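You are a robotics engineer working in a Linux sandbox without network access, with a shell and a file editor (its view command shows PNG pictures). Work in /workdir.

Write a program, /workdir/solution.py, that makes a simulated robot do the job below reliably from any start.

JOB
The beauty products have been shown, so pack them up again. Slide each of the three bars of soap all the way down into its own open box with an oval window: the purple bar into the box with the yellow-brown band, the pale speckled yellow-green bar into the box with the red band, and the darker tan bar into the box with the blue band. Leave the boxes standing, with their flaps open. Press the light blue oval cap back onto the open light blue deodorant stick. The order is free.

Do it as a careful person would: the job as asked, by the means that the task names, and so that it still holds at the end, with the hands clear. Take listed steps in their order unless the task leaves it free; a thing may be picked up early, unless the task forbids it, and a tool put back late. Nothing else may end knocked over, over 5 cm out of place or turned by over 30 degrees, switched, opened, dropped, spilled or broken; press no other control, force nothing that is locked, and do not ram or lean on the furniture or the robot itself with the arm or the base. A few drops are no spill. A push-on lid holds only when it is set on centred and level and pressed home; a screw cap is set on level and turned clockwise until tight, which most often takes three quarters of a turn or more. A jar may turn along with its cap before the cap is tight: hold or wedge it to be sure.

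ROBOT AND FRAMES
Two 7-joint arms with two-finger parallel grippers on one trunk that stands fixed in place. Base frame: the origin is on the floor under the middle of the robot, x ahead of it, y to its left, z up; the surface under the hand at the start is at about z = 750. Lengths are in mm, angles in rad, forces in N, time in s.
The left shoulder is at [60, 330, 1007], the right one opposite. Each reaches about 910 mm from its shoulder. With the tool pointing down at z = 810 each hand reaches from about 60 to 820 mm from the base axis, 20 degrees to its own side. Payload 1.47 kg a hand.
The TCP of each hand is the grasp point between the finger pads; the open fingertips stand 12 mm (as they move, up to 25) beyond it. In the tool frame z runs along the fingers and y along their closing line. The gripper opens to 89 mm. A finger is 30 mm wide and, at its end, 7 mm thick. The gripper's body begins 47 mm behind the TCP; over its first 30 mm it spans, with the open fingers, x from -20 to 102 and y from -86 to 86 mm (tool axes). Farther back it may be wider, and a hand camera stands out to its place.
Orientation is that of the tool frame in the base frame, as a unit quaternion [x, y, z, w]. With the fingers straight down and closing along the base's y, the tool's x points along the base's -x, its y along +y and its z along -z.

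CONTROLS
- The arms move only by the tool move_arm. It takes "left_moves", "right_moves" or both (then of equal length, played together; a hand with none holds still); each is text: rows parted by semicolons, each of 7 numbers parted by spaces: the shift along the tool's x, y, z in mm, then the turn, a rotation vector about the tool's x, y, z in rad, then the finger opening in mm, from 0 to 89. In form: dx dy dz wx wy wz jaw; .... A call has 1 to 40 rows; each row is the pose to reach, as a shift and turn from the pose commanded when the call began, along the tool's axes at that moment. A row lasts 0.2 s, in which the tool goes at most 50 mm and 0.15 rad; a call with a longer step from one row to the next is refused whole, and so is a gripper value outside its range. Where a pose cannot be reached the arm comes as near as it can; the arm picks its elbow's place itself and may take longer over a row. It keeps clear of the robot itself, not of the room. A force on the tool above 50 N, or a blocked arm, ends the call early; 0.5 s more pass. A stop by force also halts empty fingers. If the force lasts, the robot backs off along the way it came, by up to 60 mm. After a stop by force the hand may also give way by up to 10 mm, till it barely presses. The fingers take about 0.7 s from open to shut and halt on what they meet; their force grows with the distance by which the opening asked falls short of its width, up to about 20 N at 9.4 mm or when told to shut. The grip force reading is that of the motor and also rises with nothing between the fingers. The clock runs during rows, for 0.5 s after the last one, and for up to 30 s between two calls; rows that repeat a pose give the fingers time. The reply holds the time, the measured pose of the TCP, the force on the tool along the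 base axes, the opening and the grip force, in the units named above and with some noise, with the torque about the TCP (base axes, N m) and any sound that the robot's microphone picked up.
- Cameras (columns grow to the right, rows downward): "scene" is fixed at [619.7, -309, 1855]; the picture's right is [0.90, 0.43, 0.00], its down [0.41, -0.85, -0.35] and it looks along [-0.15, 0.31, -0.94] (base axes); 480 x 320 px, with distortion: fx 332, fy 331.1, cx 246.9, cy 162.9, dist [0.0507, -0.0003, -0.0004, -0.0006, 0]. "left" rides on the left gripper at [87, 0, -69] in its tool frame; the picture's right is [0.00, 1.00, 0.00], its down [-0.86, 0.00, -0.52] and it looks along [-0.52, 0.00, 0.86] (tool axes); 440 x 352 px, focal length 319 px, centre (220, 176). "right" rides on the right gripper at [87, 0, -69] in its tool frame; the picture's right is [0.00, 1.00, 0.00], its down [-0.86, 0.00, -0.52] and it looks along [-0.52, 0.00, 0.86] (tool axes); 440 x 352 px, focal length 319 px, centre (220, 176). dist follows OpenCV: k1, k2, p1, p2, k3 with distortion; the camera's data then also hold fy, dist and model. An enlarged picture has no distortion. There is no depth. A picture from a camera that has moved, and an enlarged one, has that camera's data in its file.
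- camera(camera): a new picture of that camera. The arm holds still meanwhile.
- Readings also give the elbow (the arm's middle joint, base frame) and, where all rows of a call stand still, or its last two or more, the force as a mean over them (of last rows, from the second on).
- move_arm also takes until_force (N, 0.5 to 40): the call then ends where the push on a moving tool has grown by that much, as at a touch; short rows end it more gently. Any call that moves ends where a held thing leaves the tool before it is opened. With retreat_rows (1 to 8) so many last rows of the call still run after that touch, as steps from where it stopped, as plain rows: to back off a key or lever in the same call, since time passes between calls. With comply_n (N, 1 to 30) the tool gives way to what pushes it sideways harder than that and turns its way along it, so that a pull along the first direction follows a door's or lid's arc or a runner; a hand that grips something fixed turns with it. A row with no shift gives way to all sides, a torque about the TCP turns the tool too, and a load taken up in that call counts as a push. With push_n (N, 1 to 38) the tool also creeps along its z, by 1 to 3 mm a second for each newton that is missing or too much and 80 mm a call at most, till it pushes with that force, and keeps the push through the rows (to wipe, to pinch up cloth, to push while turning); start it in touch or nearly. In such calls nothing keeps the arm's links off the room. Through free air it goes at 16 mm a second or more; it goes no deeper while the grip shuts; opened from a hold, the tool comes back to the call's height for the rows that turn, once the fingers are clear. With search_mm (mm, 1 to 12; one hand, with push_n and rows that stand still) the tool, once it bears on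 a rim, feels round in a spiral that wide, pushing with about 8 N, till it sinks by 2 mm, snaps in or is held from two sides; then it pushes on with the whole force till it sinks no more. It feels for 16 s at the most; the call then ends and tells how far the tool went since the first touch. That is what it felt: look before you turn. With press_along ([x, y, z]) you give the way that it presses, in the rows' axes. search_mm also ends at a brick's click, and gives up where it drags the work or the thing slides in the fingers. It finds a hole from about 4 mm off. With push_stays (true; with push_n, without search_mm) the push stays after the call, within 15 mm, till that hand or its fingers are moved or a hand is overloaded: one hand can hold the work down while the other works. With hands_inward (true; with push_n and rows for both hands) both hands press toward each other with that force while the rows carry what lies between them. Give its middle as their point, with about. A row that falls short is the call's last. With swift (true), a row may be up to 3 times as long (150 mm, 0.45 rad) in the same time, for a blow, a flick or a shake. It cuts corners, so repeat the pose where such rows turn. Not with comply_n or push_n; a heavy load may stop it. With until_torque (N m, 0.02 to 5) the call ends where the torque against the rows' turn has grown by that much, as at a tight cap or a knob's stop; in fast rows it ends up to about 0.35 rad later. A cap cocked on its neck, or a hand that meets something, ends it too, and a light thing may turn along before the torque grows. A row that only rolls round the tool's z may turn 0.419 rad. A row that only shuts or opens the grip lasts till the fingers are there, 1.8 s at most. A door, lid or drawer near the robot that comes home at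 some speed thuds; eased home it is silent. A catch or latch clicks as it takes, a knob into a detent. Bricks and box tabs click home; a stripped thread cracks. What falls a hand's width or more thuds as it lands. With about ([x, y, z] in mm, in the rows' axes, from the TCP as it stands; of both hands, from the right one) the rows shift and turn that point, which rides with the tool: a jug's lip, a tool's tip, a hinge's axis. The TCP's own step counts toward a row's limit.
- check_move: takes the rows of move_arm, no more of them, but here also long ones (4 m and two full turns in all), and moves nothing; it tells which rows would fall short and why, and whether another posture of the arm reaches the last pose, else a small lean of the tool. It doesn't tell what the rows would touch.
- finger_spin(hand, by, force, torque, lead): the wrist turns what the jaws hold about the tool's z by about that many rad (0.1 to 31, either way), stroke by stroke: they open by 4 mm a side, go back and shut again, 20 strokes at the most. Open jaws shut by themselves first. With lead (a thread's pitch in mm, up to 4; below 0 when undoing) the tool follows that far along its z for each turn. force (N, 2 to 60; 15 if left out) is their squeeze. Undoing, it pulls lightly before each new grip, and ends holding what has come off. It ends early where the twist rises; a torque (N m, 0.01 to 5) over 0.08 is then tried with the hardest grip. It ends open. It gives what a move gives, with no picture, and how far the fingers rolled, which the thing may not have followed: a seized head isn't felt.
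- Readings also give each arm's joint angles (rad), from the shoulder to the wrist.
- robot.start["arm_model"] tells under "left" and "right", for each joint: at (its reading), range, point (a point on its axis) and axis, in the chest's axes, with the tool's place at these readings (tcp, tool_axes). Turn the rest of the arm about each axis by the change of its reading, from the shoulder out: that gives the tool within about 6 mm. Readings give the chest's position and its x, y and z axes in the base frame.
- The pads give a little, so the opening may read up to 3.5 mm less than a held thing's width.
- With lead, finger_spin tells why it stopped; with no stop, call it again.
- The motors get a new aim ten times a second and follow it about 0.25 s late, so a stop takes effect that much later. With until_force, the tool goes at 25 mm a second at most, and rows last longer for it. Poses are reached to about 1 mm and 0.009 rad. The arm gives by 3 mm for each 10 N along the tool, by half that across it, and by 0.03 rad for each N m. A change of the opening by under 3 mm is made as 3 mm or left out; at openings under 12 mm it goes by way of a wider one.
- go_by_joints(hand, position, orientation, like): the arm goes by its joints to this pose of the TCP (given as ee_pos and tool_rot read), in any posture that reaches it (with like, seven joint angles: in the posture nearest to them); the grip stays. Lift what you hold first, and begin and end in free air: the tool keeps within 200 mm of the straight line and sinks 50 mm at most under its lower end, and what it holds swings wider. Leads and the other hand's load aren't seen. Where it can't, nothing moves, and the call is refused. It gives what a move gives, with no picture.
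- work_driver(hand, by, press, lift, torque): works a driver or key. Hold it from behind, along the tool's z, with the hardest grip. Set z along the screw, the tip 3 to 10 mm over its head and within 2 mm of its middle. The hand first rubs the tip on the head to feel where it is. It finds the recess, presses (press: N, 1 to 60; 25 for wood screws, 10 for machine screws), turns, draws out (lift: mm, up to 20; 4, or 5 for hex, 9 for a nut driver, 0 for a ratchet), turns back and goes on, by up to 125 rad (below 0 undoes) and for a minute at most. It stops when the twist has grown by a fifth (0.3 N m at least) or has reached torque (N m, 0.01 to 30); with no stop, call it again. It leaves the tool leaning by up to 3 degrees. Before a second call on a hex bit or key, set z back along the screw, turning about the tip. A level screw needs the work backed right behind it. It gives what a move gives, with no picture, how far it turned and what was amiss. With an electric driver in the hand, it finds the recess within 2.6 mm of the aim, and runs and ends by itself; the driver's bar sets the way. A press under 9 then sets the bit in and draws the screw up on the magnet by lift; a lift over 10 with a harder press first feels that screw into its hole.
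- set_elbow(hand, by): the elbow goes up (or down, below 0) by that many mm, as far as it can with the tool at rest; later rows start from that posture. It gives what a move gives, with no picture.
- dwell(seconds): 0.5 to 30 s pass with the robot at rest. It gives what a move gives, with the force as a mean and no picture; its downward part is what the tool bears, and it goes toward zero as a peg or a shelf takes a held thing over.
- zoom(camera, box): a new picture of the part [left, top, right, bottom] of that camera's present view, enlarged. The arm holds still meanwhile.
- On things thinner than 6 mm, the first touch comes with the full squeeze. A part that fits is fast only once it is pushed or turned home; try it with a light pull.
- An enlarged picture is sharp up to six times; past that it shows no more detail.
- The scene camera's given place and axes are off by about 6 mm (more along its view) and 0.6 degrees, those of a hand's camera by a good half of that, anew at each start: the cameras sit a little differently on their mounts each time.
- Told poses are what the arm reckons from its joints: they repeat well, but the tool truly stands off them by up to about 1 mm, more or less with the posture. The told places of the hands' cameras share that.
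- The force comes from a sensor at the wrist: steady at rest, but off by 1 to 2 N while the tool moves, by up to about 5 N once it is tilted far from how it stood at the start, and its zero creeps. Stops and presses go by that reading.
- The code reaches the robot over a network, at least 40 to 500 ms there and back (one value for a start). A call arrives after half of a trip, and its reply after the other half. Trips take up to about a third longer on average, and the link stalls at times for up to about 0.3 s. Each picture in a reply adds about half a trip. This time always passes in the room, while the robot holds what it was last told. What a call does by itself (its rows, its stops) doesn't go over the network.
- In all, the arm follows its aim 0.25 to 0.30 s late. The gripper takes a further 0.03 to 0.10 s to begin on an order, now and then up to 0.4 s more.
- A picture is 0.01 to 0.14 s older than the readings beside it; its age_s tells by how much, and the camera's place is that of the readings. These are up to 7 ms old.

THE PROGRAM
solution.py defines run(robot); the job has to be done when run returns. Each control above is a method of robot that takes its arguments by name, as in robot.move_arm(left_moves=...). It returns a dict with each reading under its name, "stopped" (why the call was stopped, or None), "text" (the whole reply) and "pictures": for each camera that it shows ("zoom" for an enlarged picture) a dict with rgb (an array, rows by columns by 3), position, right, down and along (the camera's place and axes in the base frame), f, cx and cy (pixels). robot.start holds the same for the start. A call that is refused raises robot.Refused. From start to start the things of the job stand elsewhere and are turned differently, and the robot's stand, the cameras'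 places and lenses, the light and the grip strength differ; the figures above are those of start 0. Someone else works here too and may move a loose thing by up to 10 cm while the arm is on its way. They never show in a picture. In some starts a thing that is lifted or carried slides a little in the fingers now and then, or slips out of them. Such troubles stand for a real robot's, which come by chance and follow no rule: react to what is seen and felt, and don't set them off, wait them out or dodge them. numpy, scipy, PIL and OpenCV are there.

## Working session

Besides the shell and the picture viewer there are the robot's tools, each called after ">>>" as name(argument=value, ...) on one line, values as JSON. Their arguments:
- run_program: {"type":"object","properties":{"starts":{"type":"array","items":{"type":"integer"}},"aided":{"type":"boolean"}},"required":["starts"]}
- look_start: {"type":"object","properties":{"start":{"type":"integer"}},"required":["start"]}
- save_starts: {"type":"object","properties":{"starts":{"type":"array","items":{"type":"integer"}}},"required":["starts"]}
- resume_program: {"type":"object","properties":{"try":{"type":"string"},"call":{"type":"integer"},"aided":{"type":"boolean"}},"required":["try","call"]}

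Start 0 reads:
clock: 0.0
left_ee_pos: [412.3, 209.8, 1034.0]
left_tool_rot: [0.0, 1.0, 0.0, 0.0]
left_contact_force: [0.0, 0.0, 0.0]
left_moment: [0.0, 0.0, 0.0]
left_gripper_width: 88.8
left_grasp_force: 0.1
left_joint angles: [0.663, -0.379, -0.283, 2.208, -0.106, 1.3, -2.714]
left_elbow: [21.2, 378.9, 1298.0]
right_ee_pos: [373.1, -118.0, 1067.1]
right_tool_rot: [0.0, 1.0, 0.001, 0.0]
right_contact_force: [0.0, 0.0, 0.0]
right_moment: [0.0, 0.0, 0.0]
right_gripper_width: 88.8
right_grasp_force: 0.0
right_joint angles: [1.091, -0.379, -0.407, 2.096, -0.148, 1.398, -2.405]
right_elbow: [48.9, -396.0, 1297.0]
chest position: [-0.0, 0.0, 1007.0]
chest axes: [[1.0, -0.0002, 0.0], [0.0002, 1.0, 0.0], [0.0, 0.0, 1.0]]
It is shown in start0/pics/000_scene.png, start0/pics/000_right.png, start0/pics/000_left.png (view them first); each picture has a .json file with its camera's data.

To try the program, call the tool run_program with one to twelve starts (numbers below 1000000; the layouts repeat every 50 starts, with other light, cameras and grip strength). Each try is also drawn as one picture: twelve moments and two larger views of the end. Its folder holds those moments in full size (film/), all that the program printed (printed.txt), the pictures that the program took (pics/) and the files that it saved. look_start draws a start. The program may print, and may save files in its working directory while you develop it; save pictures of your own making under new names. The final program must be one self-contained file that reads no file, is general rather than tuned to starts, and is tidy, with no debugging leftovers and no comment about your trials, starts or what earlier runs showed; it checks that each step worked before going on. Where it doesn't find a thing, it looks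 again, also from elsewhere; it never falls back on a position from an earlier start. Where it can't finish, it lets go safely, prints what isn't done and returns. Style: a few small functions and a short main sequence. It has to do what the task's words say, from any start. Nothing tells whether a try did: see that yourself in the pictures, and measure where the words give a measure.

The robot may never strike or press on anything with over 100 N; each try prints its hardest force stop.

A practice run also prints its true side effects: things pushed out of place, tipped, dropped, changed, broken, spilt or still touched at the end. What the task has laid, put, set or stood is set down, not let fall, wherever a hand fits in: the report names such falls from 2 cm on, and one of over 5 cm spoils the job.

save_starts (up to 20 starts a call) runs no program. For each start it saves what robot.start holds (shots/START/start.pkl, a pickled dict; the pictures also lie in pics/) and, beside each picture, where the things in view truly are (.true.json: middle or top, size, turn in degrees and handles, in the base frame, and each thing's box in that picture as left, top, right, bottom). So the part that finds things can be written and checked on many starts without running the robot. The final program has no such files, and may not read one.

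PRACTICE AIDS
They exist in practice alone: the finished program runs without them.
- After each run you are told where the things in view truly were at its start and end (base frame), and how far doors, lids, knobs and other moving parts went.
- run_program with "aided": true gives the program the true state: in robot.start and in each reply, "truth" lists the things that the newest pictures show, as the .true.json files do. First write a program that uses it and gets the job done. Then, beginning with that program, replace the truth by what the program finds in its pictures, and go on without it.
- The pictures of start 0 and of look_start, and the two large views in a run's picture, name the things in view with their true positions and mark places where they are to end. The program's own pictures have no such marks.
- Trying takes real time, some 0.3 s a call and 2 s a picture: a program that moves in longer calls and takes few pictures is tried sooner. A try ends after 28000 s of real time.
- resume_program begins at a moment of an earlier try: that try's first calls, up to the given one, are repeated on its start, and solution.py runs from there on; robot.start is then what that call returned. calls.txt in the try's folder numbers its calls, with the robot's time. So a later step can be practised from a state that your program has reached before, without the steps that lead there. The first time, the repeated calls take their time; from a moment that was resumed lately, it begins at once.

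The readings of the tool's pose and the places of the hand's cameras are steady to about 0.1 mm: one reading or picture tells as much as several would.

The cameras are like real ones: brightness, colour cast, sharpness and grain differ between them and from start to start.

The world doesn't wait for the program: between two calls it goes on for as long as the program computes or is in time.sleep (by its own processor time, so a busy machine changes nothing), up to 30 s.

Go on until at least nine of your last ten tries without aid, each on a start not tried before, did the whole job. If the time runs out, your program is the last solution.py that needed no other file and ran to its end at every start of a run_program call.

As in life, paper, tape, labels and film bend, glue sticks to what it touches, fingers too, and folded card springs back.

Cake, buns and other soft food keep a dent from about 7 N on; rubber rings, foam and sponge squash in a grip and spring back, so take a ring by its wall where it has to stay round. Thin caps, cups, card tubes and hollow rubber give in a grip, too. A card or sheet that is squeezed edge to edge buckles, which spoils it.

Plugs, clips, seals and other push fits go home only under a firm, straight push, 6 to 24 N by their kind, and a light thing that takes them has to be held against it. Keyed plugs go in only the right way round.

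```bash
cd /workdir; ls -laR . | head -50; cat start0/pics/*.json; nproc; free -g; python3 -c "import sys,cv2,numpy,scipy;print(sys.version,cv2.__version__,numpy.__version__,scipy.__version__)"; pip list 2>/dev/null
```

```text
.:
total 16
drwxr-xr-x  4 agent agent 4096 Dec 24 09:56 .
drwxr-xr-x 22 root  root  4096 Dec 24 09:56 ..
drwxr-xr-x  2 agent agent 4096 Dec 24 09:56 pics
drwxr-xr-x  3 agent agent 4096 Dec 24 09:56 start0

./pics:
total 8
drwxr-xr-x 2 agent agent 4096 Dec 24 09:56 .
drwxr-xr-x 4 agent agent 4096 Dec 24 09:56 ..

./start0:
total 12
drwxr-xr-x 3 agent agent 4096 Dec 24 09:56 .
drwxr-xr-x 4 agent agent 4096 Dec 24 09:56 ..
drwxr-xr-x 2 agent agent 4096 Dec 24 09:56 pics

./start0/pics:
total 724
drwxr-xr-x 2 agent agent   4096 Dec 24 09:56 .
drwxr-xr-x 3 agent agent   4096 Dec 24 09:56 ..
-rw-r--r-- 1 agent agent    192 Jan  1  1970 000_left.json
-rw-r--r-- 1 agent agent 239456 Jan  1  1970 000_left.png
-rw-r--r-- 1 agent agent    194 Jan  1  1970 000_right.json
-rw-r--r-- 1 agent agent 244821 Jan  1  1970 000_right.png
-rw-r--r-- 1 agent agent    276 Jan  1  1970 000_scene.json
-rw-r--r-- 1 agent agent 230660 Jan  1  1970 000_scene.png
{"position": [325.5, 210.2, 1102.7], "right": [0.0009, 1.0, 0.0013], "down": [0.8552, -0.0015, 0.5184], "along": [0.5184, 0.0006, -0.8552], "f": 318.8, "cx": 220.0, "cy": 176.0, "age_s": 0.04}{"position": [286.1, -118.5, 1136.9], "right": [0.0005, 1.0, 0.0026], "down": [0.8554, -0.0018, 0.5179], "along": [0.5179, 0.0019, -0.8554], "f": 318.8, "cx": 220.0, "cy": 176.0, "age_s": 0.048}{"position": [619.7, -309.0, 1855.0], "right": [0.9012, 0.4333, 0.0], "down": [0.4066, -0.8458, -0.3454], "along": [-0.1497, 0.3113, -0.9385], "f": 332.0, "cx": 246.9, "cy": 162.9, "fy": 331.1, "dist": [0.0507, -0.0003, -0.0004, -0.0006,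 0], "model": "radial", "age_s": 0.113}2
               total        used        free      shared  buff/cache   available
Mem:               3           0           3           0           0           3
Swap:              0           0           0
3.13.15 (main, Aug  5 2026, 12:25:43) [GCC 15.3.0] 4.12.0 2.3.5 1.16.1
```

View /workdir/start0/pics/000_scene.png

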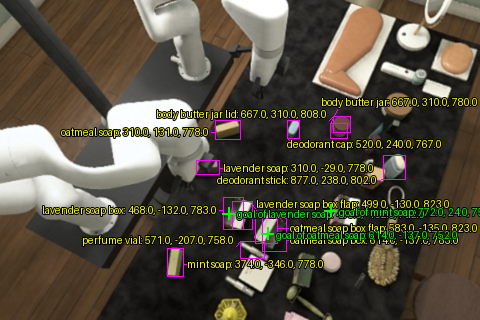

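View /workdir/start0/pics/000_right.png

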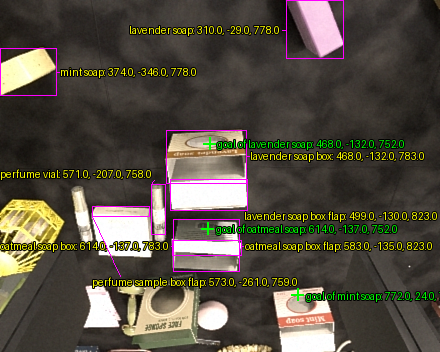

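View /workdir/start0/pics/000_left.png

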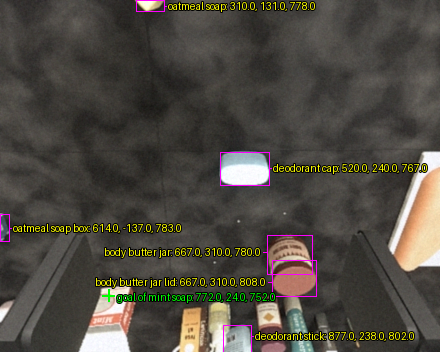

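>>> save_starts(starts=[0,1,2,3,4,5,6,7,8,9,10,11,12,13,14,15,16,17,18,19])

```text
shots/0: start.pkl, pics/000_scene.true.json, pics/000_right.true.json, pics/000_left.true.json
shots/1: start.pkl, pics/000_scene.true.json, pics/000_right.true.json, pics/000_left.true.json
shots/2: start.pkl, pics/000_scene.true.json, pics/000_right.true.json, pics/000_left.true.json
shots/3: start.pkl, pics/000_scene.true.json, pics/000_right.true.json, pics/000_left.true.json
shots/4: start.pkl, pics/000_scene.true.json, pics/000_right.true.json, pics/000_left.true.json
shots/5: start.pkl, pics/000_scene.true.json, pics/000_right.true.json, pics/000_left.true.json
shots/6: start.pkl, pics/000_scene.true.json, pics/000_right.true.json, pics/000_left.true.json
shots/7: start.pkl, pics/000_scene.true.json, pics/000_right.true.json, pics/000_left.true.json
shots/8: start.pkl, pics/000_scene.true.json, pics/000_right.true.json, pics/000_left.true.json
shots/9: start.pkl, pics/000_scene.true.json, pics/000_right.true.json, pics/000_left.true.json
shots/10: start.pkl, pics/000_scene.true.json, pics/000_right.true.json, pics/000_left.true.json
shots/11: start.pkl, pics/000_scene.true.json, pics/000_right.true.json, pics/000_left.true.json
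shots/12: start.pkl, pics/000_scene.true.json, pics/000_right.true.json, pics/000_left.true.json
shots/13: start.pkl, pics/000_scene.true.json, pics/000_right.true.json, pics/000_left.true.json
shots/14: start.pkl, pics/000_scene.true.json, pics/000_right.true.json, pics/000_left.true.json
shots/15: start.pkl, pics/000_scene.true.json, pics/000_right.true.json, pics/000_left.true.json
shots/16: start.pkl, pics/000_scene.true.json, pics/000_right.true.json, pics/000_left.true.json
shots/17: start.pkl, pics/000_scene.true.json, pics/000_right.true.json, pics/000_left.true.json
shots/18: start.pkl, pics/000_scene.true.json, pics/000_right.true.json, pics/000_left.true.json
shots/19: start.pkl, pics/000_scene.true.json, pics/000_right.true.json, pics/000_left.true.json
```

>>> look_start(start=1)

```text
clock: 0.0
left_ee_pos: [370.8, 124.9, 1070.7]
left_tool_rot: [-0.001, 1.0, -0.001, -0.001]
left_contact_force: [0.0, 0.0, 0.0]
left_moment: [0.0, 0.0, 0.0]
left_gripper_width: 88.8
left_grasp_force: 0.0
left_joint angles: [1.065, -0.396, -0.391, 2.1, -0.147, 1.412, -2.416]
left_elbow: [45.1, 398.9, 1296.0]
right_ee_pos: [423.6, -186.7, 1060.7]
right_tool_rot: [0.0, 1.0, -0.001, 0.0]
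right_contact_force: [0.0, 0.0, 0.0]
right_moment: [0.0, 0.0, 0.0]
right_gripper_width: 88.8
right_grasp_force: 0.1
right_joint angles: [1.438, -0.501, -0.838, 2.063, -0.37, 1.438, -2.426]
right_elbow: [84.1, -443.9, 1281.0]
chest position: [0.0, -0.1, 1007.0]
chest axes: [[1.0, -0.0002, 0.0], [0.0002, 1.0, 0.0], [0.0, 0.0, 1.0]]
pictures: runs/002_start1/pics/000_scene.png, runs/002_start1/pics/000_right.png, runs/002_start1/pics/000_left.png
```

>>> save_starts(starts=[20,21,22,23,24,25,26,27,28,29,30,31,32,33,34,35,36,37,38,39])

```text
shots/20: start.pkl, pics/000_scene.true.json, pics/000_right.true.json, pics/000_left.true.json
shots/21: start.pkl, pics/000_scene.true.json, pics/000_right.true.json, pics/000_left.true.json
shots/22: start.pkl, pics/000_scene.true.json, pics/000_right.true.json, pics/000_left.true.json
shots/23: start.pkl, pics/000_scene.true.json, pics/000_right.true.json, pics/000_left.true.json
shots/24: start.pkl, pics/000_scene.true.json, pics/000_right.true.json, pics/000_left.true.json
shots/25: start.pkl, pics/000_scene.true.json, pics/000_right.true.json, pics/000_left.true.json
shots/26: start.pkl, pics/000_scene.true.json, pics/000_right.true.json, pics/000_left.true.json
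shots/27: start.pkl, pics/000_scene.true.json, pics/000_right.true.json, pics/000_left.true.json
shots/28: start.pkl, pics/000_scene.true.json, pics/000_right.true.json, pics/000_left.true.json
shots/29: start.pkl, pics/000_scene.true.json, pics/000_right.true.json, pics/000_left.true.json
shots/30: start.pkl, pics/000_scene.true.json, pics/000_right.true.json, pics/000_left.true.json
shots/31: start.pkl, pics/000_scene.true.json, pics/000_right.true.json, pics/000_left.true.json
shots/32: start.pkl, pics/000_scene.true.json, pics/000_right.true.json, pics/000_left.true.json
shots/33: start.pkl, pics/000_scene.true.json, pics/000_right.true.json, pics/000_left.true.json
shots/34: start.pkl, pics/000_scene.true.json, pics/000_right.true.json, pics/000_left.true.json
shots/35: start.pkl, pics/000_scene.true.json, pics/000_right.true.json, pics/000_left.true.json
shots/36: start.pkl, pics/000_scene.true.json, pics/000_right.true.json, pics/000_left.true.json
shots/37: start.pkl, pics/000_scene.true.json, pics/000_right.true.json, pics/000_left.true.json
shots/38: start.pkl, pics/000_scene.true.json, pics/000_right.true.json, pics/000_left.true.json
shots/39: start.pkl, pics/000_scene.true.json, pics/000_right.true.json, pics/000_left.true.json
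```

>>> save_starts(starts=[40,41,42,43,44,45,46,47,48,49])

```text
shots/40: start.pkl, pics/000_scene.true.json, pics/000_right.true.json, pics/000_left.true.json
shots/41: start.pkl, pics/000_scene.true.json, pics/000_right.true.json, pics/000_left.true.json
shots/42: start.pkl, pics/000_scene.true.json, pics/000_right.true.json, pics/000_left.true.json
shots/43: start.pkl, pics/000_scene.true.json, pics/000_right.true.json, pics/000_left.true.json
shots/44: start.pkl, pics/000_scene.true.json, pics/000_right.true.json, pics/000_left.true.json
shots/45: start.pkl, pics/000_scene.true.json, pics/000_right.true.json, pics/000_left.true.json
shots/46: start.pkl, pics/000_scene.true.json, pics/000_right.true.json, pics/000_left.true.json
shots/47: start.pkl, pics/000_scene.true.json, pics/000_right.true.json, pics/000_left.true.json
shots/48: start.pkl, pics/000_scene.true.json, pics/000_right.true.json, pics/000_left.true.json
shots/49: start.pkl, pics/000_scene.true.json, pics/000_right.true.json, pics/000_left.true.json
```

```bash
cd /workdir; ls -R shots/0; for c in scene right left; do echo $c; python3 -c "
import json
d=json.load(open('shots/0/pics/000_$c.true.json'))
if isinstance(d,dict):
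  for k,v in d.items():
    if isinstance(v,list):
      print(k)
      for x in v: print('  ',x)
    else: print(k,v)
else:
  for x in d: print(x)
"; done; python3 -c "
import pickle
s=pickle.load(open('shots/0/start.pkl','rb'))
for k,v in s.items():
  if k=='pictures':
    for kk,vv in v.items(): print(kk,{a:(b if a!='rgb' else b.shape) for a,b in vv.items()})
  else: print(k,repr(v))
"
```

```text
shots/0:
pics
start.pkl

shots/0/pics:
000_left.json
000_left.png
000_left.true.json
000_right.json
000_right.png
000_right.true.json
000_scene.json
000_scene.png
000_scene.true.json
scene
time_s 0.0
things
   {'name': 'lavender soap', 'centre': [310.0, -29.0, 778.0], 'size': [81.0, 25.0, 56.0], 'yaw': -149.0, 'tilt': 0, 'foot_top_z': [750.0, 806.0], 'box': [196, 160, 219, 174]}
   {'name': 'lavender soap box', 'top': [468.0, -132.0, 752.0], 'size': [84.0, 28.0], 'yaw': -87.0}
   {'name': 'mint soap', 'centre': [374.0, -346.0, 778.0], 'size': [78.0, 25.0, 56.0], 'yaw': -69.0, 'tilt': 0, 'foot_top_z': [750.0, 806.0], 'box': [167, 248, 183, 276]}
   {'name': 'mint soap box', 'top': [772.0, 24.0, 752.0], 'size': [82.0, 28.0], 'yaw': -81.0}
   {'name': 'oatmeal soap', 'centre': [310.0, 131.0, 778.0], 'size': [81.0, 25.0, 56.0], 'yaw': 44.0, 'tilt': 0, 'foot_top_z': [750.0, 806.0], 'box': [215, 120, 240, 139]}
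   {'name': 'oatmeal soap box', 'top': [614.0, -137.0, 752.0], 'size': [84.0, 28.0], 'yaw': 85.0}
   {'name': 'deodorant stick', 'centre': [877.0, 238.0, 802.0], 'size': [56.0, 28.0, 105.0], 'yaw': 126.0, 'tilt': 0, 'foot_top_z': [750.0, 855.0], 'box': [383, 155, 405, 179]}
   {'name': 'lavender soap box flap', 'centre': [499.0, -130.0, 823.0], 'handles': [[514.0, -129.0, 828.0]], 'moves': 'turns', 'axis': [-0.06, 1.0, 0.0], 'pivot': [484.0, -131.0, 817.0], 'now': 160.0, 'shut_open': [0.0, 160.0], 'box': [232, 201, 252, 229]}
   {'name': 'deodorant cap', 'centre': [520.0, 240.0, 767.0], 'size': [57.0, 28.0, 34.0], 'yaw': -90.0, 'tilt': 0, 'foot_top_z': [750.0, 783.0], 'box': [287, 120, 299, 138]}
   {'name': 'lavender soap box', 'centre': [468.0, -132.0, 783.0], 'size': [88.0, 32.0, 66.0], 'yaw': -87.0, 'tilt': 0, 'foot_top_z': [750.0, 816.0], 'box': [223, 197, 243, 229]}
   {'name': 'oatmeal soap box flap', 'centre': [583.0, -135.0, 823.0], 'handles': [[568.0, -133.0, 828.0]], 'moves': 'turns', 'axis': [-0.08, -1.0, 0.0], 'pivot': [598.0, -136.0, 817.0], 'now': 160.0, 'shut_open': [0.0, 160.0], 'box': [255, 213, 277, 243]}
   {'name': 'body butter jar lid', 'centre': [667.0, 310.0, 808.0], 'size': [57.0, 57.0, 12.0], 'yaw': -76.0, 'tilt': 0, 'foot_top_z': [802.0, 814.0], 'box': [333, 116, 350, 132]}
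   {'name': 'oatmeal soap box', 'centre': [614.0, -137.0, 783.0], 'size': [88.0, 32.0, 66.0], 'yaw': 85.0, 'tilt': 0, 'foot_top_z': [750.0, 816.0], 'box': [262, 218, 286, 251]}
   {'name': 'body butter jar', 'centre': [667.0, 310.0, 780.0], 'size': [56.0, 56.0, 60.0], 'yaw': -76.0, 'tilt': 0, 'foot_top_z': [750.0, 810.0], 'box': [330, 123, 347, 138]}
   {'name': 'perfume vial', 'centre': [571.0, -207.0, 758.0], 'size': [16.0, 16.0, 81.0], 'yaw': -93.0, 'tilt': 90, 'foot_top_z': [749.0, 767.0], 'box': [240, 241, 264, 258]}
   {'name': 'perfume sample box flap', 'centre': [573.0, -261.0, 759.0], 'handles': [[573.0, -261.0, 768.0]], 'moves': 'turns', 'axis': [-0.06, -1.0, 0.0], 'pivot': [573.0, -261.0, 750.0], 'now': 0.0, 'shut_open': [0.0, 160.0]}
right
time_s 0.0
things
   {'name': 'lavender soap', 'centre': [310.0, -29.0, 778.0], 'size': [81.0, 25.0, 56.0], 'yaw': -149.0, 'tilt': 0, 'foot_top_z': [750.0, 806.0], 'box': [286, 0, 343, 58]}
   {'name': 'lavender soap box', 'top': [468.0, -132.0, 752.0], 'size': [84.0, 28.0], 'yaw': -87.0}
   {'name': 'mint soap', 'centre': [374.0, -346.0, 778.0], 'size': [78.0, 25.0, 56.0], 'yaw': -69.0, 'tilt': 0, 'foot_top_z': [750.0, 806.0], 'box': [0, 48, 56, 95]}
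   {'name': 'mint soap box', 'top': [772.0, 24.0, 752.0], 'size': [82.0, 28.0], 'yaw': -81.0}
   {'name': 'oatmeal soap', 'centre': [310.0, 131.0, 778.0], 'size': [81.0, 25.0, 56.0], 'yaw': 44.0, 'tilt': 0, 'foot_top_z': [750.0, 806.0]}
   {'name': 'oatmeal soap box', 'top': [614.0, -137.0, 752.0], 'size': [84.0, 28.0], 'yaw': 85.0}
   {'name': 'deodorant stick', 'centre': [877.0, 238.0, 802.0], 'size': [56.0, 28.0, 105.0], 'yaw': 126.0, 'tilt': 0, 'foot_top_z': [750.0, 855.0]}
   {'name': 'lavender soap box flap', 'centre': [499.0, -130.0, 823.0], 'handles': [[514.0, -129.0, 828.0]], 'moves': 'turns', 'axis': [-0.06, 1.0, 0.0], 'pivot': [484.0, -131.0, 817.0], 'now': 160.0, 'shut_open': [0.0, 160.0], 'box': [170, 179, 247, 210]}
   {'name': 'deodorant cap', 'centre': [520.0, 240.0, 767.0], 'size': [57.0, 28.0, 34.0], 'yaw': -90.0, 'tilt': 0, 'foot_top_z': [750.0, 783.0]}
   {'name': 'lavender soap box', 'centre': [468.0, -132.0, 783.0], 'size': [88.0, 32.0, 66.0], 'yaw': -87.0, 'tilt': 0, 'foot_top_z': [750.0, 816.0], 'box': [166, 130, 246, 183]}
   {'name': 'oatmeal soap box flap', 'centre': [583.0, -135.0, 823.0], 'handles': [[568.0, -133.0, 828.0]], 'moves': 'turns', 'axis': [-0.08, -1.0, 0.0], 'pivot': [598.0, -136.0, 817.0], 'now': 160.0, 'shut_open': [0.0, 160.0], 'box': [172, 240, 241, 255]}
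   {'name': 'body butter jar lid', 'centre': [667.0, 310.0, 808.0], 'size': [57.0, 57.0, 12.0], 'yaw': -76.0, 'tilt': 0, 'foot_top_z': [802.0, 814.0]}
   {'name': 'oatmeal soap box', 'centre': [614.0, -137.0, 783.0], 'size': [88.0, 32.0, 66.0], 'yaw': 85.0, 'tilt': 0, 'foot_top_z': [750.0, 816.0], 'box': [173, 219, 239, 271]}
   {'name': 'body butter jar', 'centre': [667.0, 310.0, 780.0], 'size': [56.0, 56.0, 60.0], 'yaw': -76.0, 'tilt': 0, 'foot_top_z': [750.0, 810.0]}
   {'name': 'perfume vial', 'centre': [571.0, -207.0, 758.0], 'size': [16.0, 16.0, 81.0], 'yaw': -93.0, 'tilt': 90, 'foot_top_z': [749.0, 767.0], 'box': [151, 184, 165, 234]}
   {'name': 'perfume sample box flap', 'centre': [573.0, -261.0, 759.0], 'handles': [[573.0, -261.0, 768.0]], 'moves': 'turns', 'axis': [-0.06, -1.0, 0.0], 'pivot': [573.0, -261.0, 750.0], 'now': 0.0, 'shut_open': [0.0, 160.0], 'box': [92, 206, 149, 216]}
left
time_s 0.0
things
   {'name': 'lavender soap', 'centre': [310.0, -29.0, 778.0], 'size': [81.0, 25.0, 56.0], 'yaw': -149.0, 'tilt': 0, 'foot_top_z': [750.0, 806.0]}
   {'name': 'lavender soap box', 'top': [468.0, -132.0, 752.0], 'size': [84.0, 28.0], 'yaw': -87.0}
   {'name': 'mint soap', 'centre': [374.0, -346.0, 778.0], 'size': [78.0, 25.0, 56.0], 'yaw': -69.0, 'tilt': 0, 'foot_top_z': [750.0, 806.0]}
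   {'name': 'mint soap box', 'top': [772.0, 24.0, 752.0], 'size': [82.0, 28.0], 'yaw': -81.0}
   {'name': 'oatmeal soap', 'centre': [310.0, 131.0, 778.0], 'size': [81.0, 25.0, 56.0], 'yaw': 44.0, 'tilt': 0, 'foot_top_z': [750.0, 806.0], 'box': [136, 0, 164, 11]}
   {'name': 'oatmeal soap box', 'top': [614.0, -137.0, 752.0], 'size': [84.0, 28.0], 'yaw': 85.0}
   {'name': 'deodorant stick', 'centre': [877.0, 238.0, 802.0], 'size': [56.0, 28.0, 105.0], 'yaw': 126.0, 'tilt': 0, 'foot_top_z': [750.0, 855.0], 'box': [223, 325, 251, 352]}
   {'name': 'lavender soap box flap', 'centre': [499.0, -130.0, 823.0], 'handles': [[514.0, -129.0, 828.0]], 'moves': 'turns', 'axis': [-0.06, 1.0, 0.0], 'pivot': [484.0, -131.0, 817.0], 'now': 160.0, 'shut_open': [0.0, 160.0]}
   {'name': 'deodorant cap', 'centre': [520.0, 240.0, 767.0], 'size': [57.0, 28.0, 34.0], 'yaw': -90.0, 'tilt': 0, 'foot_top_z': [750.0, 783.0], 'box': [220, 152, 269, 185]}
   {'name': 'lavender soap box', 'centre': [468.0, -132.0, 783.0], 'size': [88.0, 32.0, 66.0], 'yaw': -87.0, 'tilt': 0, 'foot_top_z': [750.0, 816.0]}
   {'name': 'oatmeal soap box flap', 'centre': [583.0, -135.0, 823.0], 'handles': [[568.0, -133.0, 828.0]], 'moves': 'turns', 'axis': [-0.08, -1.0, 0.0], 'pivot': [598.0, -136.0, 817.0], 'now': 160.0, 'shut_open': [0.0, 160.0]}
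   {'name': 'body butter jar lid', 'centre': [667.0, 310.0, 808.0], 'size': [57.0, 57.0, 12.0], 'yaw': -76.0, 'tilt': 0, 'foot_top_z': [802.0, 814.0], 'box': [272, 260, 316, 296]}
   {'name': 'oatmeal soap box', 'centre': [614.0, -137.0, 783.0], 'size': [88.0, 32.0, 66.0], 'yaw': 85.0, 'tilt': 0, 'foot_top_z': [750.0, 816.0], 'box': [0, 214, 9, 241]}
   {'name': 'body butter jar', 'centre': [667.0, 310.0, 780.0], 'size': [56.0, 56.0, 60.0], 'yaw': -76.0, 'tilt': 0, 'foot_top_z': [750.0, 810.0], 'box': [267, 235, 312, 274]}
   {'name': 'perfume vial', 'centre': [571.0, -207.0, 758.0], 'size': [16.0, 16.0, 81.0], 'yaw': -93.0, 'tilt': 90, 'foot_top_z': [749.0, 767.0]}
   {'name': 'perfume sample box flap', 'centre': [573.0, -261.0, 759.0], 'handles': [[573.0, -261.0, 768.0]], 'moves': 'turns', 'axis': [-0.06, -1.0, 0.0], 'pivot': [573.0, -261.0, 750.0], 'now': 0.0, 'shut_open': [0.0, 160.0]}
stopped None
text 'clock: 0.0\nleft_ee_pos: [412.3, 209.8, 1034.0]\nleft_tool_rot: [0.0, 1.0, 0.0, 0.0]\nleft_contact_force: [0.0, 0.0, 0.0]\nleft_moment: [0.0, 0.0, 0.0]\nleft_gripper_width: 88.8\nleft_grasp_force: 0.1\nleft_joint angles: [0.663, -0.379, -0.283, 2.208, -0.106, 1.3, -2.714]\nleft_elbow: [21.2, 378.9, 1298.0]\nright_ee_pos: [373.1, -118.0, 1067.1]\nright_tool_rot: [0.0, 1.0, 0.001, 0.0]\nright_contact_force: [0.0, 0.0, 0.0]\nright_moment: [0.0, 0.0, 0.0]\nright_gripper_width: 88.8\nright_grasp_force: 0.0\nright_joint angles: [1.091, -0.379, -0.407, 2.096, -0.148, 1.398, -2.405]\nright_elbow: [48.9, -396.0, 1297.0]\nchest position: [-0.0, 0.0, 1007.0]\nchest axes: [[1.0, -0.0002, 0.0], [0.0002, 1.0, 0.0], [0.0, 0.0, 1.0]]'
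clock 0.0
left_ee_pos [412.3, 209.8, 1034.0]
left_tool_rot [0.0, 1.0, 0.0, 0.0]
left_contact_force [0.0, 0.0, 0.0]
left_moment [0.0, 0.0, 0.0]
left_gripper_width 88.8
left_grasp_force 0.1
left_joint angles [0.663, -0.379, -0.283, 2.208, -0.106, 1.3, -2.714]
left_elbow [21.2, 378.9, 1298.0]
right_ee_pos [373.1, -118.0, 1067.1]
right_tool_rot [0.0, 1.0, 0.001, 0.0]
right_contact_force [0.0, 0.0, 0.0]
right_moment [0.0, 0.0, 0.0]
right_gripper_width 88.8
right_grasp_force 0.0
right_joint angles [1.091, -0.379, -0.407, 2.096, -0.148, 1.398, -2.405]
right_elbow [48.9, -396.0, 1297.0]
chest position [-0.0, 0.0, 1007.0]
chest axes [[1.0, -0.0002, 0.0], [0.0002, 1.0, 0.0], [0.0, 0.0, 1.0]]
scene {'position': array([ 619.7, -309. , 1855. ]), 'right': array([0.9012, 0.4333, 0.    ]), 'down': array([ 0.4066, -0.8458, -0.3454]), 'along': array([-0.1497,  0.3113, -0.9385]), 'f': 332.0, 'cx': 246.9, 'cy': 162.9, 'fy': 331.1, 'dist': array([ 0.0507, -0.0003, -0.0004, -0.0006,  0.    ]), 'model': 'radial', 'age_s': 0.113, 'rgb': (320, 480, 3)}
right {'position': array([ 286.1, -118.5, 1136.9]), 'right': array([5.0e-04, 1.0e+00, 2.6e-03]), 'down': array([ 0.8554, -0.0018,  0.5179]), 'along': array([ 0.5179,  0.0019, -0.8554]), 'f': 318.8, 'cx': 220.0, 'cy': 176.0, 'age_s': 0.048, 'rgb': (352, 440, 3)}
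left {'position': array([ 325.5,  210.2, 1102.7]), 'right': array([9.0e-04, 1.0e+00, 1.3e-03]), 'down': array([ 0.8552, -0.0015,  0.5184]), 'along': array([ 5.184e-01,  6.000e-04, -8.552e-01]), 'f': 318.8, 'cx': 220.0, 'cy': 176.0, 'age_s': 0.04, 'rgb': (352, 440, 3)}
arm_model {'left': {'at': [0.66253, -0.37891, -0.28274, 2.20767, -0.10716, 1.29992, -2.71399], 'range': [[-3.05433, 3.05433], [-2.02458, 2.05949], [-3.05433, 3.05433], [-0.05236, 3.15905], [-3.05433, 3.05433], [-1.65806, 3.10669], [-3.05433, 3.05433]], 'point': [[60.0, 330.0, 0.0], [60.0, 330.0, 0.0], [-25.5, 396.7, 272.2], [20.5, 379.4, 290.9], [343.0, 241.6, 273.7], [343.0, 241.6, 273.7], [412.2, 210.0, 176.8]], 'axis': [[0.0, 0.0, -1.0], [0.6152, 0.7884, 0.0], [0.2917, -0.2276, -0.9291], [0.3863, 0.9166, -0.1032], [-0.877, 0.3997, 0.2668], [0.4147, 0.91, -0.0001], [-0.0007, 0.0004, 1.0]], 'slides': [False, False, False, False, False, False, False], 'tcp': [412.3, 209.9, 27.0], 'tool_axes': [[-1.0, 0.0, -0.0007], [0.0, 1.0, -0.0004], [0.0007, -0.0004, -1.0]]}, 'right': {'at': [1.09153, -0.37891, -0.40753, 2.09544, -0.14888, 1.39766, -2.40576], 'range': [[-3.05433, 3.05433], [-2.02458, 2.05949], [-3.05433, 3.05433], [-0.05236, 3.15905], [-3.05433, 3.05433], [-1.65806, 3.10669], [-3.05433, 3.05433]], 'point': [[60.0, -330.0, 0.0], [60.0, -330.0, 0.0], [10.0, -426.2, 272.2], [49.1, -396.0, 290.0], [316.7, -169.2, 306.8], [316.7, -169.2, 306.8], [373.1, -118.1, 209.9]], 'axis': [[0.0, 0.0, 1.0], [-0.8874, 0.4611, 0.0], [-0.1706, -0.3283, 0.9291], [-0.645, 0.75, 0.1466], [0.7302, 0.6614, -0.1714], [-0.6713, 0.7412, 0.0004], [0.0004, 0.0009, -1.0]], 'slides': [False, False, False, False, False, False, False], 'tcp': [373.1, -118.0, 60.1], 'tool_axes': [[-1.0, -0.0002, -0.0004], [-0.0002, 1.0, 0.0009], [0.0004,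 0.0009, -1.0]]}}
```

```bash
cd /workdir; mkdir -p tools view; cat > tools/truth.py <<'E'
import json,pickle,numpy as np
def truth(s):
    out={}
    for c in ('scene','right','left'):
        for t in json.load(open(f'/workdir/shots/{s}/pics/000_{c}.true.json'))['things']:
            if 'top' in t: out['goal '+t['name']]=t
            else:
                e=out.setdefault(t['name'],dict(t)); e['box_'+c]=t.get('box')
    return out
def start(s): return pickle.load(open(f'/workdir/shots/{s}/start.pkl','rb'))
E
python3 -c "
import sys; sys.path.insert(0,'tools')
from truth import *
for s in range(50):
    T=truth(s); S=start(s)
    print(s, 'cam',S['pictures']['scene']['position'],S['pictures']['scene']['f'], S['pictures']['scene']['rgb'].shape, S['chest position'])
    for n in ['lavender soap','mint soap','oatmeal soap','lavender soap box','mint soap box','oatmeal soap box','deodorant stick','deodorant cap']:
        t=T.get(n)
        if t: print('    %-18s'%n,t['centre'],t['size'],t['yaw'],t['tilt'],t['foot_top_z'],'vis' if t.get('box_scene') else 'HID', T.get(n+' flap',{}).get('now',''))
        else: print('    %-18s'%n,'missing',T.get('goal '+n))
" > view/all.txt; head -150 view/all.txt
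```

```text
0 cam [ 619.7 -309.  1855. ] 332.0 (320, 480, 3) [-0.0, 0.0, 1007.0]
    lavender soap      [310.0, -29.0, 778.0] [81.0, 25.0, 56.0] -149.0 0 [750.0, 806.0] vis 
    mint soap          [374.0, -346.0, 778.0] [78.0, 25.0, 56.0] -69.0 0 [750.0, 806.0] vis 
    oatmeal soap       [310.0, 131.0, 778.0] [81.0, 25.0, 56.0] 44.0 0 [750.0, 806.0] vis 
    lavender soap box  [468.0, -132.0, 783.0] [88.0, 32.0, 66.0] -87.0 0 [750.0, 816.0] vis 160.0
    mint soap box      missing {'name': 'mint soap box', 'top': [772.0, 24.0, 752.0], 'size': [82.0, 28.0], 'yaw': -81.0}
    oatmeal soap box   [614.0, -137.0, 783.0] [88.0, 32.0, 66.0] 85.0 0 [750.0, 816.0] vis 160.0
    deodorant stick    [877.0, 238.0, 802.0] [56.0, 28.0, 105.0] 126.0 0 [750.0, 855.0] vis 
    deodorant cap      [520.0, 240.0, 767.0] [57.0, 28.0, 34.0] -90.0 0 [750.0, 783.0] vis 
1 cam [ 589.7  -84.2 1869.5] 353.7 (320, 480, 3) [0.0, -0.1, 1007.0]
    lavender soap      [449.0, -115.0, 778.0] [81.0, 25.0, 56.0] -155.0 0 [750.0, 806.0] vis 
    mint soap          [386.0, -421.0, 778.0] [78.0, 25.0, 56.0] -128.0 0 [750.0, 806.0] vis 
    oatmeal soap       [441.0, 228.0, 778.0] [81.0, 25.0, 56.0] -50.0 0 [750.0, 806.0] vis 
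    lavender soap box  missing {'name': 'lavender soap box', 'top': [619.0, -30.0, 752.0], 'size': [84.0, 28.0], 'yaw': -36.0}
    mint soap box      [557.0, -122.0, 783.0] [86.0, 32.0, 66.0] -2.0 0 [750.0, 816.0] vis 160.0
    oatmeal soap box   missing {'name': 'oatmeal soap box', 'top': [722.0, -71.0, 752.0], 'size': [84.0, 28.0], 'yaw': -59.0}
    deodorant stick    [843.0, 178.0, 802.0] [56.0, 28.0, 105.0] -153.0 0 [750.0, 855.0] vis 
    deodorant cap      [470.0, 140.0, 767.0] [57.0, 28.0, 34.0] -90.0 0 [750.0, 783.0] vis 
2 cam [ 734.3   -6.6 1731.2] 255.3 (320, 480, 3) [-0.0, -0.0, 1006.8]
    lavender soap      [259.0, -61.0, 778.0] [81.0, 25.0, 56.0] -104.0 0 [750.0, 806.0] vis 
    mint soap          [333.0, -90.0, 778.0] [78.0, 25.0, 56.0] 99.0 0 [750.0, 806.0] vis 
    oatmeal soap       [470.0, -91.0, 778.0] [81.0, 25.0, 56.0] 107.0 0 [750.0, 806.0] vis 
    lavender soap box  missing {'name': 'lavender soap box', 'top': [715.0, -34.0, 752.0], 'size': [84.0, 28.0], 'yaw': 169.0}
    mint soap box      missing None
    oatmeal soap box   [526.0, 90.0, 783.0] [88.0, 32.0, 66.0] -80.0 0 [750.0, 816.0] vis 160.0
    deodorant stick    [778.0, -91.0, 802.0] [56.0, 28.0, 105.0] -6.0 0 [750.0, 855.0] vis 
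    deodorant cap      [520.0, 190.0, 767.0] [57.0, 28.0, 34.0] -90.0 0 [750.0, 783.0] vis 
3 cam [ 505.9 -139.7 2090.3] 361.6 (320, 480, 3) [-0.1, 0.2, 1007.1]
    lavender soap      [499.0, -138.0, 778.0] [81.0, 25.0, 56.0] 134.0 0 [750.0, 806.0] vis 
    mint soap          [431.0, -294.0, 778.0] [78.0, 25.0, 56.0] -12.0 0 [750.0, 806.0] vis 
    oatmeal soap       [362.0, -25.0, 778.0] [81.0, 25.0, 56.0] -170.0 0 [750.0, 806.0] vis 
    lavender soap box  missing {'name': 'lavender soap box', 'top': [724.0, -76.0, 752.0], 'size': [84.0, 28.0], 'yaw': 100.0}
    mint soap box      [558.0, -38.0, 783.0] [86.0, 32.0, 66.0] 151.0 0 [750.0, 816.0] vis 160.0
    oatmeal soap box   [584.0, -215.0, 783.0] [88.0, 32.0, 66.0] 166.0 0 [750.0, 816.0] vis 160.0
    deodorant stick    [760.0, -174.0, 802.0] [56.0, 28.0, 105.0] 164.0 0 [750.0, 855.0] vis 
    deodorant cap      [570.0, 140.0, 767.0] [57.0, 28.0, 34.0] -90.0 0 [750.0, 783.0] vis 
4 cam [ 572.3  171.3 1862.6] 250.1 (320, 480, 3) [-0.0, 0.1, 1007.0]
    lavender soap      [449.0, -109.0, 778.0] [81.0, 25.0, 56.0] 44.0 0 [750.0, 806.0] vis 
    mint soap          [267.0, -217.0, 778.0] [78.0, 25.0, 56.0] -78.0 0 [750.0, 806.0] vis 
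    oatmeal soap       [425.0, -5.0, 778.0] [81.0, 25.0, 56.0] -134.0 0 [750.0, 806.0] vis 
    lavender soap box  missing {'name': 'lavender soap box', 'top': [703.0, 56.0, 752.0], 'size': [84.0, 28.0], 'yaw': -122.0}
    mint soap box      missing {'name': 'mint soap box', 'top': [720.0, -129.0, 752.0], 'size': [82.0, 28.0], 'yaw': -161.0}
    oatmeal soap box   missing {'name': 'oatmeal soap box', 'top': [779.0, -48.0, 752.0], 'size': [84.0, 28.0], 'yaw': 176.0}
    deodorant stick    [870.0, 244.0, 802.0] [56.0, 28.0, 105.0] -150.0 0 [750.0, 855.0] vis 
    deodorant cap      [520.0, 190.0, 767.0] [57.0, 28.0, 34.0] -90.0 0 [750.0, 783.0] vis 
5 cam [ 521.1 -191.4 1914.9] 299.3 (320, 480, 3) [0.1, 0.0, 1007.0]
    lavender soap      [292.0, 174.0, 778.0] [81.0, 25.0, 56.0] 124.0 0 [750.0, 806.0] vis 
    mint soap          [389.0, -370.0, 778.0] [78.0, 25.0, 56.0] 164.0 0 [750.0, 806.0] vis 
    oatmeal soap       [401.0, 228.0, 778.0] [81.0, 25.0, 56.0] -26.0 0 [750.0, 806.0] vis 
    lavender soap box  [448.0, 72.0, 783.0] [88.0, 32.0, 66.0] 48.0 0 [750.0, 816.0] vis 160.0
    mint soap box      missing {'name': 'mint soap box', 'top': [668.0, 122.0, 752.0], 'size': [82.0, 28.0], 'yaw': -43.0}
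    oatmeal soap box   [540.0, -127.0, 783.0] [88.0, 32.0, 66.0] 166.0 0 [750.0, 816.0] vis 160.0
    deodorant stick    [909.0, 237.0, 802.0] [56.0, 28.0, 105.0] 8.0 0 [750.0, 855.0] vis 
    deodorant cap      missing None
6 cam [ 208.4  190.  1864.1] 305.5 (320, 480, 3) [0.2, -0.0, 1007.2]
    lavender soap      [334.0, 85.0, 778.0] [81.0, 25.0, 56.0] 179.0 0 [750.0, 806.0] vis 
    mint soap          [261.0, -43.0, 778.0] [78.0, 25.0, 56.0] 113.0 0 [750.0, 806.0] vis 
    oatmeal soap       [328.0, 327.0, 778.0] [81.0, 25.0, 56.0] -134.0 0 [750.0, 806.0] vis 
    lavender soap box  [678.0, -90.0, 783.0] [88.0, 32.0, 66.0] 156.0 0 [750.0, 816.0] vis 160.0
    mint soap box      missing {'name': 'mint soap box', 'top': [802.0, -113.0, 752.0], 'size': [82.0, 28.0], 'yaw': 140.0}
    oatmeal soap box   [528.0, -72.0, 783.0] [88.0, 32.0, 66.0] 172.0 0 [750.0, 816.0] vis 160.0
    deodorant stick    [722.0, 64.0, 802.0] [56.0, 28.0, 105.0] 67.0 0 [750.0, 855.0] vis 
    deodorant cap      [520.0, 190.0, 767.0] [57.0, 28.0, 34.0] -90.0 0 [750.0, 783.0] vis 
7 cam [ 592.3  249.9 1827.6] 266.1 (320, 480, 3) [0.1, -0.1, 1007.1]
    lavender soap      [271.0, -140.0, 778.0] [81.0, 25.0, 56.0] 79.0 0 [750.0, 806.0] vis 
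    mint soap          [323.0, -218.0, 778.0] [78.0, 25.0, 56.0] -84.0 0 [750.0, 806.0] vis 
    oatmeal soap       [378.0, 200.0, 778.0] [81.0, 25.0, 56.0] 21.0 0 [750.0, 806.0] vis 
    lavender soap box  missing {'name': 'lavender soap box', 'top': [729.0, -11.0, 752.0], 'size': [84.0, 28.0], 'yaw': -26.0}
    mint soap box      [499.0, -99.0, 783.0] [86.0, 32.0, 66.0] -118.0 0 [750.0, 816.0] vis 160.0
    oatmeal soap box   [609.0, -114.0, 783.0] [88.0, 32.0, 66.0] 144.0 0 [750.0, 816.0] vis 160.0
    deodorant stick    [894.0, 189.0, 802.0] [56.0, 28.0, 105.0] 21.0 0 [750.0, 855.0] vis 
    deodorant cap      [520.0, 190.0, 767.0] [57.0, 28.0, 34.0] -90.0 0 [750.0, 783.0] vis 
8 cam [ 734.1  111.1 1733.6] 272.5 (320, 480, 3) [-0.0, -0.1, 1007.1]
    lavender soap      [265.0, 71.0, 778.0] [81.0, 25.0, 56.0] 58.0 0 [750.0, 806.0] vis 
    mint soap          [303.0, -14.0, 778.0] [78.0, 25.0, 56.0] 22.0 0 [750.0, 806.0] vis 
    oatmeal soap       [283.0, 258.0, 778.0] [81.0, 25.0, 56.0] -57.0 0 [750.0, 806.0] vis 
    lavender soap box  [430.0, -117.0, 783.0] [88.0, 32.0, 66.0] 152.0 0 [750.0, 816.0] vis 160.0
    mint soap box      missing {'name': 'mint soap box', 'top': [701.0, -62.0, 752.0], 'size': [82.0, 28.0], 'yaw': 47.0}
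    oatmeal soap box   missing {'name': 'oatmeal soap box', 'top': [572.0, 276.0, 752.0], 'size': [84.0, 28.0], 'yaw': 99.0}
    deodorant stick    [740.0, 140.0, 802.0] [56.0, 28.0, 105.0] 14.0 0 [750.0, 855.0] vis 
    deodorant cap      [520.0, 240.0, 767.0] [57.0, 28.0, 34.0] -90.0 0 [750.0, 783.0] vis 
9 cam [ 597.2  -66.6 1754.8] 305.1 (320, 480, 3) [0.1, 0.1, 1007.1]
    lavender soap      [337.0, -95.0, 778.0] [81.0, 25.0, 56.0] -75.0 0 [750.0, 806.0] vis 
    mint soap          [448.0, -414.0, 778.0] [78.0, 25.0, 56.0] 88.0 0 [750.0, 806.0] vis 
    oatmeal soap       [445.0, 167.0, 778.0] [81.0, 25.0, 56.0] 83.0 0 [750.0, 806.0] vis 
    lavender soap box  missing {'name': 'lavender soap box', 'top': [650.0, -166.0, 752.0], 'size': [84.0, 28.0], 'yaw': -55.0}
    mint soap box      [457.0, -240.0, 783.0] [86.0, 32.0, 66.0] 10.0 0 [750.0, 816.0] vis 160.0
    oatmeal soap box   missing {'name': 'oatmeal soap box', 'top': [707.0, -23.0, 752.0], 'size': [84.0, 28.0], 'yaw': -39.0}
    deodorant stick    [643.0, 144.0, 802.0] [56.0, 28.0, 105.0] -9.0 0 [750.0, 855.0] vis 
    deodorant cap      [520.0, 190.0, 767.0] [57.0, 28.0, 34.0] -90.0 0 [750.0, 783.0] vis 
10 cam [ 524.5   47.4 1777.2] 258.4 (320, 480, 3) [0.0, 0.1, 1007.0]
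    lavender soap      [489.0, -282.0, 778.0] [81.0, 25.0, 56.0] -32.0 0 [750.0, 806.0] vis 
    mint soap          [338.0, -60.0, 778.0] [78.0, 25.0, 56.0] -30.0 0 [750.0, 806.0] vis 
    oatmeal soap       [373.0, 123.0, 778.0] [81.0, 25.0, 56.0] -148.0 0 [750.0, 806.0] vis 
    lavender soap box  missing {'name': 'lavender soap box', 'top': [767.0, -108.0, 752.0], 'size': [84.0, 28.0], 'yaw': 39.0}
    mint soap box      [615.0, -190.0, 783.0] [86.0, 32.0, 66.0] 13.0 0 [750.0, 816.0] vis 160.0
    oatmeal soap box   [644.0, 2.0, 783.0] [88.0, 32.0, 66.0] 89.0 0 [750.0, 816.0] vis 160.0
    deodorant stick    [737.0, 38.0, 802.0] [56.0, 28.0, 105.0] 86.0 0 [750.0, 855.0] vis 
    deodorant cap      [570.0, 190.0, 767.0] [57.0, 28.0, 34.0] -90.0 0 [750.0, 783.0] vis 
11 cam [ 702.5 -260.9 1804.4] 338.7 (320, 480, 3) [-0.0, 0.0, 1006.9]
    lavender soap      [423.0, 78.0, 778.0] [81.0, 25.0, 56.0] -121.0 0 [750.0, 806.0] vis 
    mint soap          [305.0, -361.0, 778.0] [78.0, 25.0, 56.0] -82.0 0 [750.0, 806.0] vis 
    oatmeal soap       [468.0, 188.0, 778.0] [81.0, 25.0, 56.0] 135.0 0 [750.0, 806.0] vis 
    lavender soap box  [622.0, 56.0, 783.0] [88.0, 32.0, 66.0] -82.0 0 [750.0, 816.0] vis 160.0
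    mint soap box      missing {'name': 'mint soap box', 'top': [746.0, 33.0, 752.0], 'size': [82.0, 28.0], 'yaw': -54.0}
    oatmeal soap box   [520.0, 39.0, 783.0] [88.0, 32.0, 66.0] 81.0 0 [750.0, 816.0] vis 160.0
    deodorant stick    [788.0, -50.0, 802.0] [56.0, 28.0, 105.0] 12.0 0 [750.0, 855.0] vis 
    deodorant cap      [570.0, 190.0, 767.0] [57.0, 28.0, 34.0] -90.0 0 [750.0, 783.0] vis 
12 cam [ 756.8 -179.9 1821.8] 352.1 (320, 480, 3) [-0.1, 0.1, 1007.1]
    lavender soap      [473.0, 87.0, 778.0] [81.0, 25.0, 56.0] -129.0 0 [750.0, 806.0] vis 
    mint soap          [356.0, -253.0, 778.0] [78.0, 25.0, 56.0] 171.0 0 [750.0, 806.0] vis 
    oatmeal soap       [289.0, -13.0, 778.0] [81.0, 25.0, 56.0] -20.0 0 [750.0, 806.0] vis 
    lavender soap box  missing {'name': 'lavender soap box', 'top': [690.0, -129.0, 752.0], 'size': [84.0, 28.0], 'yaw': -7.0}
    mint soap box      [516.0, -125.0, 783.0] [86.0, 32.0, 66.0] -35.0 0 [750.0, 816.0] vis 160.0
    oatmeal soap box   missing {'name': 'oatmeal soap box', 'top': [671.0, 97.0, 752.0], 'size': [84.0, 28.0], 'yaw': 97.0}
    deodorant stick    [901.0, 194.0, 802.0] [56.0, 28.0, 105.0] 38.0 0 [750.0, 855.0] vis 
    deodorant cap      [520.0, 190.0, 767.0] [57.0, 28.0, 34.0] -90.0 0 [750.0, 783.0] vis 
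13 cam [ 271.4    8.1 1836.5] 281.7 (320, 480, 3) [-0.0, 0.2, 1006.9]
    lavender soap      [323.0, 11.0, 778.0] [81.0, 25.0, 56.0] 49.0 0 [750.0, 806.0] vis 
    mint soap          [442.0, -216.0, 778.0] [78.0, 25.0, 56.0] -30.0 0 [750.0, 806.0] vis 
    oatmeal soap       [285.0, 249.0, 778.0] [81.0, 25.0, 56.0] -53.0 0 [750.0, 806.0] vis 
    lavender soap box  [664.0, -120.0, 783.0] [88.0, 32.0, 66.0] -80.0 0 [750.0, 816.0] vis 160.0
    mint soap box      [526.0, -97.0, 783.0] [86.0, 32.0, 66.0] 18.0 0 [750.0, 816.0] vis 160.0
    oatmeal soap box   [489.0, 11.0, 783.0] [88.0, 32.0, 66.0] 127.0 0 [750.0, 816.0] vis 160.0
    deodorant stick    [785.0, -158.0, 802.0] [56.0, 28.0, 105.0] 61.0 0 [750.0, 855.0] vis 
    deodorant cap      [520.0, 140.0, 767.0] [57.0, 28.0, 34.0] -90.0 0 [750.0, 783.0] vis 
14 cam [ 701.  -209.6 1800.9] 318.8 (320, 480, 3) [0.0, -0.1, 1007.1]
    lavender soap      [374.0, 189.0, 778.0] [81.0, 25.0, 56.0] -62.0 0 [750.0, 806.0] vis 
    mint soap          [346.0, -227.0, 778.0] [78.0, 25.0, 56.0] -84.0 0 [750.0, 806.0] vis 
    oatmeal soap       [489.0, 341.0, 778.0] [81.0, 25.0, 56.0] 56.0 0 [750.0, 806.0] vis 
    lavender soap box  missing {'name': 'lavender soap box', 'top': [779.0, -38.0, 752.0], 'size': [84.0, 28.0], 'yaw': -169.0}
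    mint soap box      [516.0, -105.0, 783.0] [86.0, 32.0, 66.0] -45.0 0 [750.0, 816.0] vis 160.0
    oatmeal soap box   [465.0, 50.0, 783.0] [88.0, 32.0, 66.0] -94.0 0 [750.0, 816.0] vis 160.0
    deodorant stick    [583.0, 191.0, 802.0] [56.0, 28.0, 105.0] -109.0 0 [750.0, 855.0] vis 
    deodorant cap      [520.0, 190.0, 767.0] [57.0, 28.0, 34.0] -90.0 0 [750.0, 783.0] vis 
15 cam [  80.8   21.6 1778.5] 245.8 (320, 480, 3) [0.1, 0.1, 1007.2]
    lavender soap      [332.0, -18.0, 778.0] [81.0, 25.0, 56.0] 130.0 0 [750.0, 806.0] vis 
    mint soap          [252.0, -147.0, 778.0] [78.0, 25.0, 56.0] 127.0 0 [750.0, 806.0] vis 
    oatmeal soap       [330.0, 319.0, 778.0] [81.0, 25.0, 56.0] 66.0 0 [750.0, 806.0] vis 
    lavender soap box  [598.0, -127.0, 783.0] [88.0, 32.0, 66.0] -110.0 0 [750.0, 816.0] vis 160.0
    mint soap box      [425.0, -39.0, 783.0] [86.0, 32.0, 66.0] -128.0 0 [750.0, 816.0] vis 160.0
    oatmeal soap box   missing {'name': 'oatmeal soap box', 'top': [598.0, 112.0, 752.0], 'size': [84.0, 28.0], 'yaw': 29.0}
    deodorant stick    [708.0, -75.0, 802.0] [56.0, 28.0, 105.0] 124.0 0 [750.0, 855.0] vis 
    deodorant cap      [470.0, 190.0, 767.0] [57.0, 28.0, 34.0] -90.0 0 [750.0, 783.0] vis 
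16 cam [ 398.2  173.  1779.6] 344.5 (320, 480, 3) [0.0, -0.0, 1007.2]
    lavender soap      [411.0, -91.0, 778.0] [81.0, 25.0, 56.0] -122.0 0 [750.0, 806.0] vis 
    mint soap          [329.0, -265.0, 778.0] [78.0, 25.0, 56.0] -73.0 0 [750.0, 806.0] vis 
    oatmeal soap       [431.0, 132.0, 778.0] [81.0, 25.0, 56.0] 130.0 0 [750.0, 806.0] vis 
    lavender soap box  missing {'name': 'lavender soap box', 'top': [725.0, -58.0, 752.0], 'size': [84.0, 28.0], 'yaw': 54.0}
    mint soap box      [479.0, -290.0, 783.0] [86.0, 32.0, 66.0] -84.0 0 [750.0, 816.0] vis 160.0
```

```bash
cd /workdir; python3 -c "
import cv2,numpy as np
for k in range(0,48,6):
    ims=[cv2.resize(cv2.imread(f'shots/{s}/pics/000_scene.png'),None,fx=1.6,fy=1.6,interpolation=cv2.INTER_CUBIC) for s in range(k,k+6)]
    for i,im in enumerate(ims): cv2.putText(im,str(k+i),(5,25),0,0.8,(0,255,255),2)
    cv2.imwrite(f'view/scenes{k}.png',np.vstack([np.hstack(ims[i:i+2]) for i in (0,2,4)]))
"
```

```text
(no output)
```

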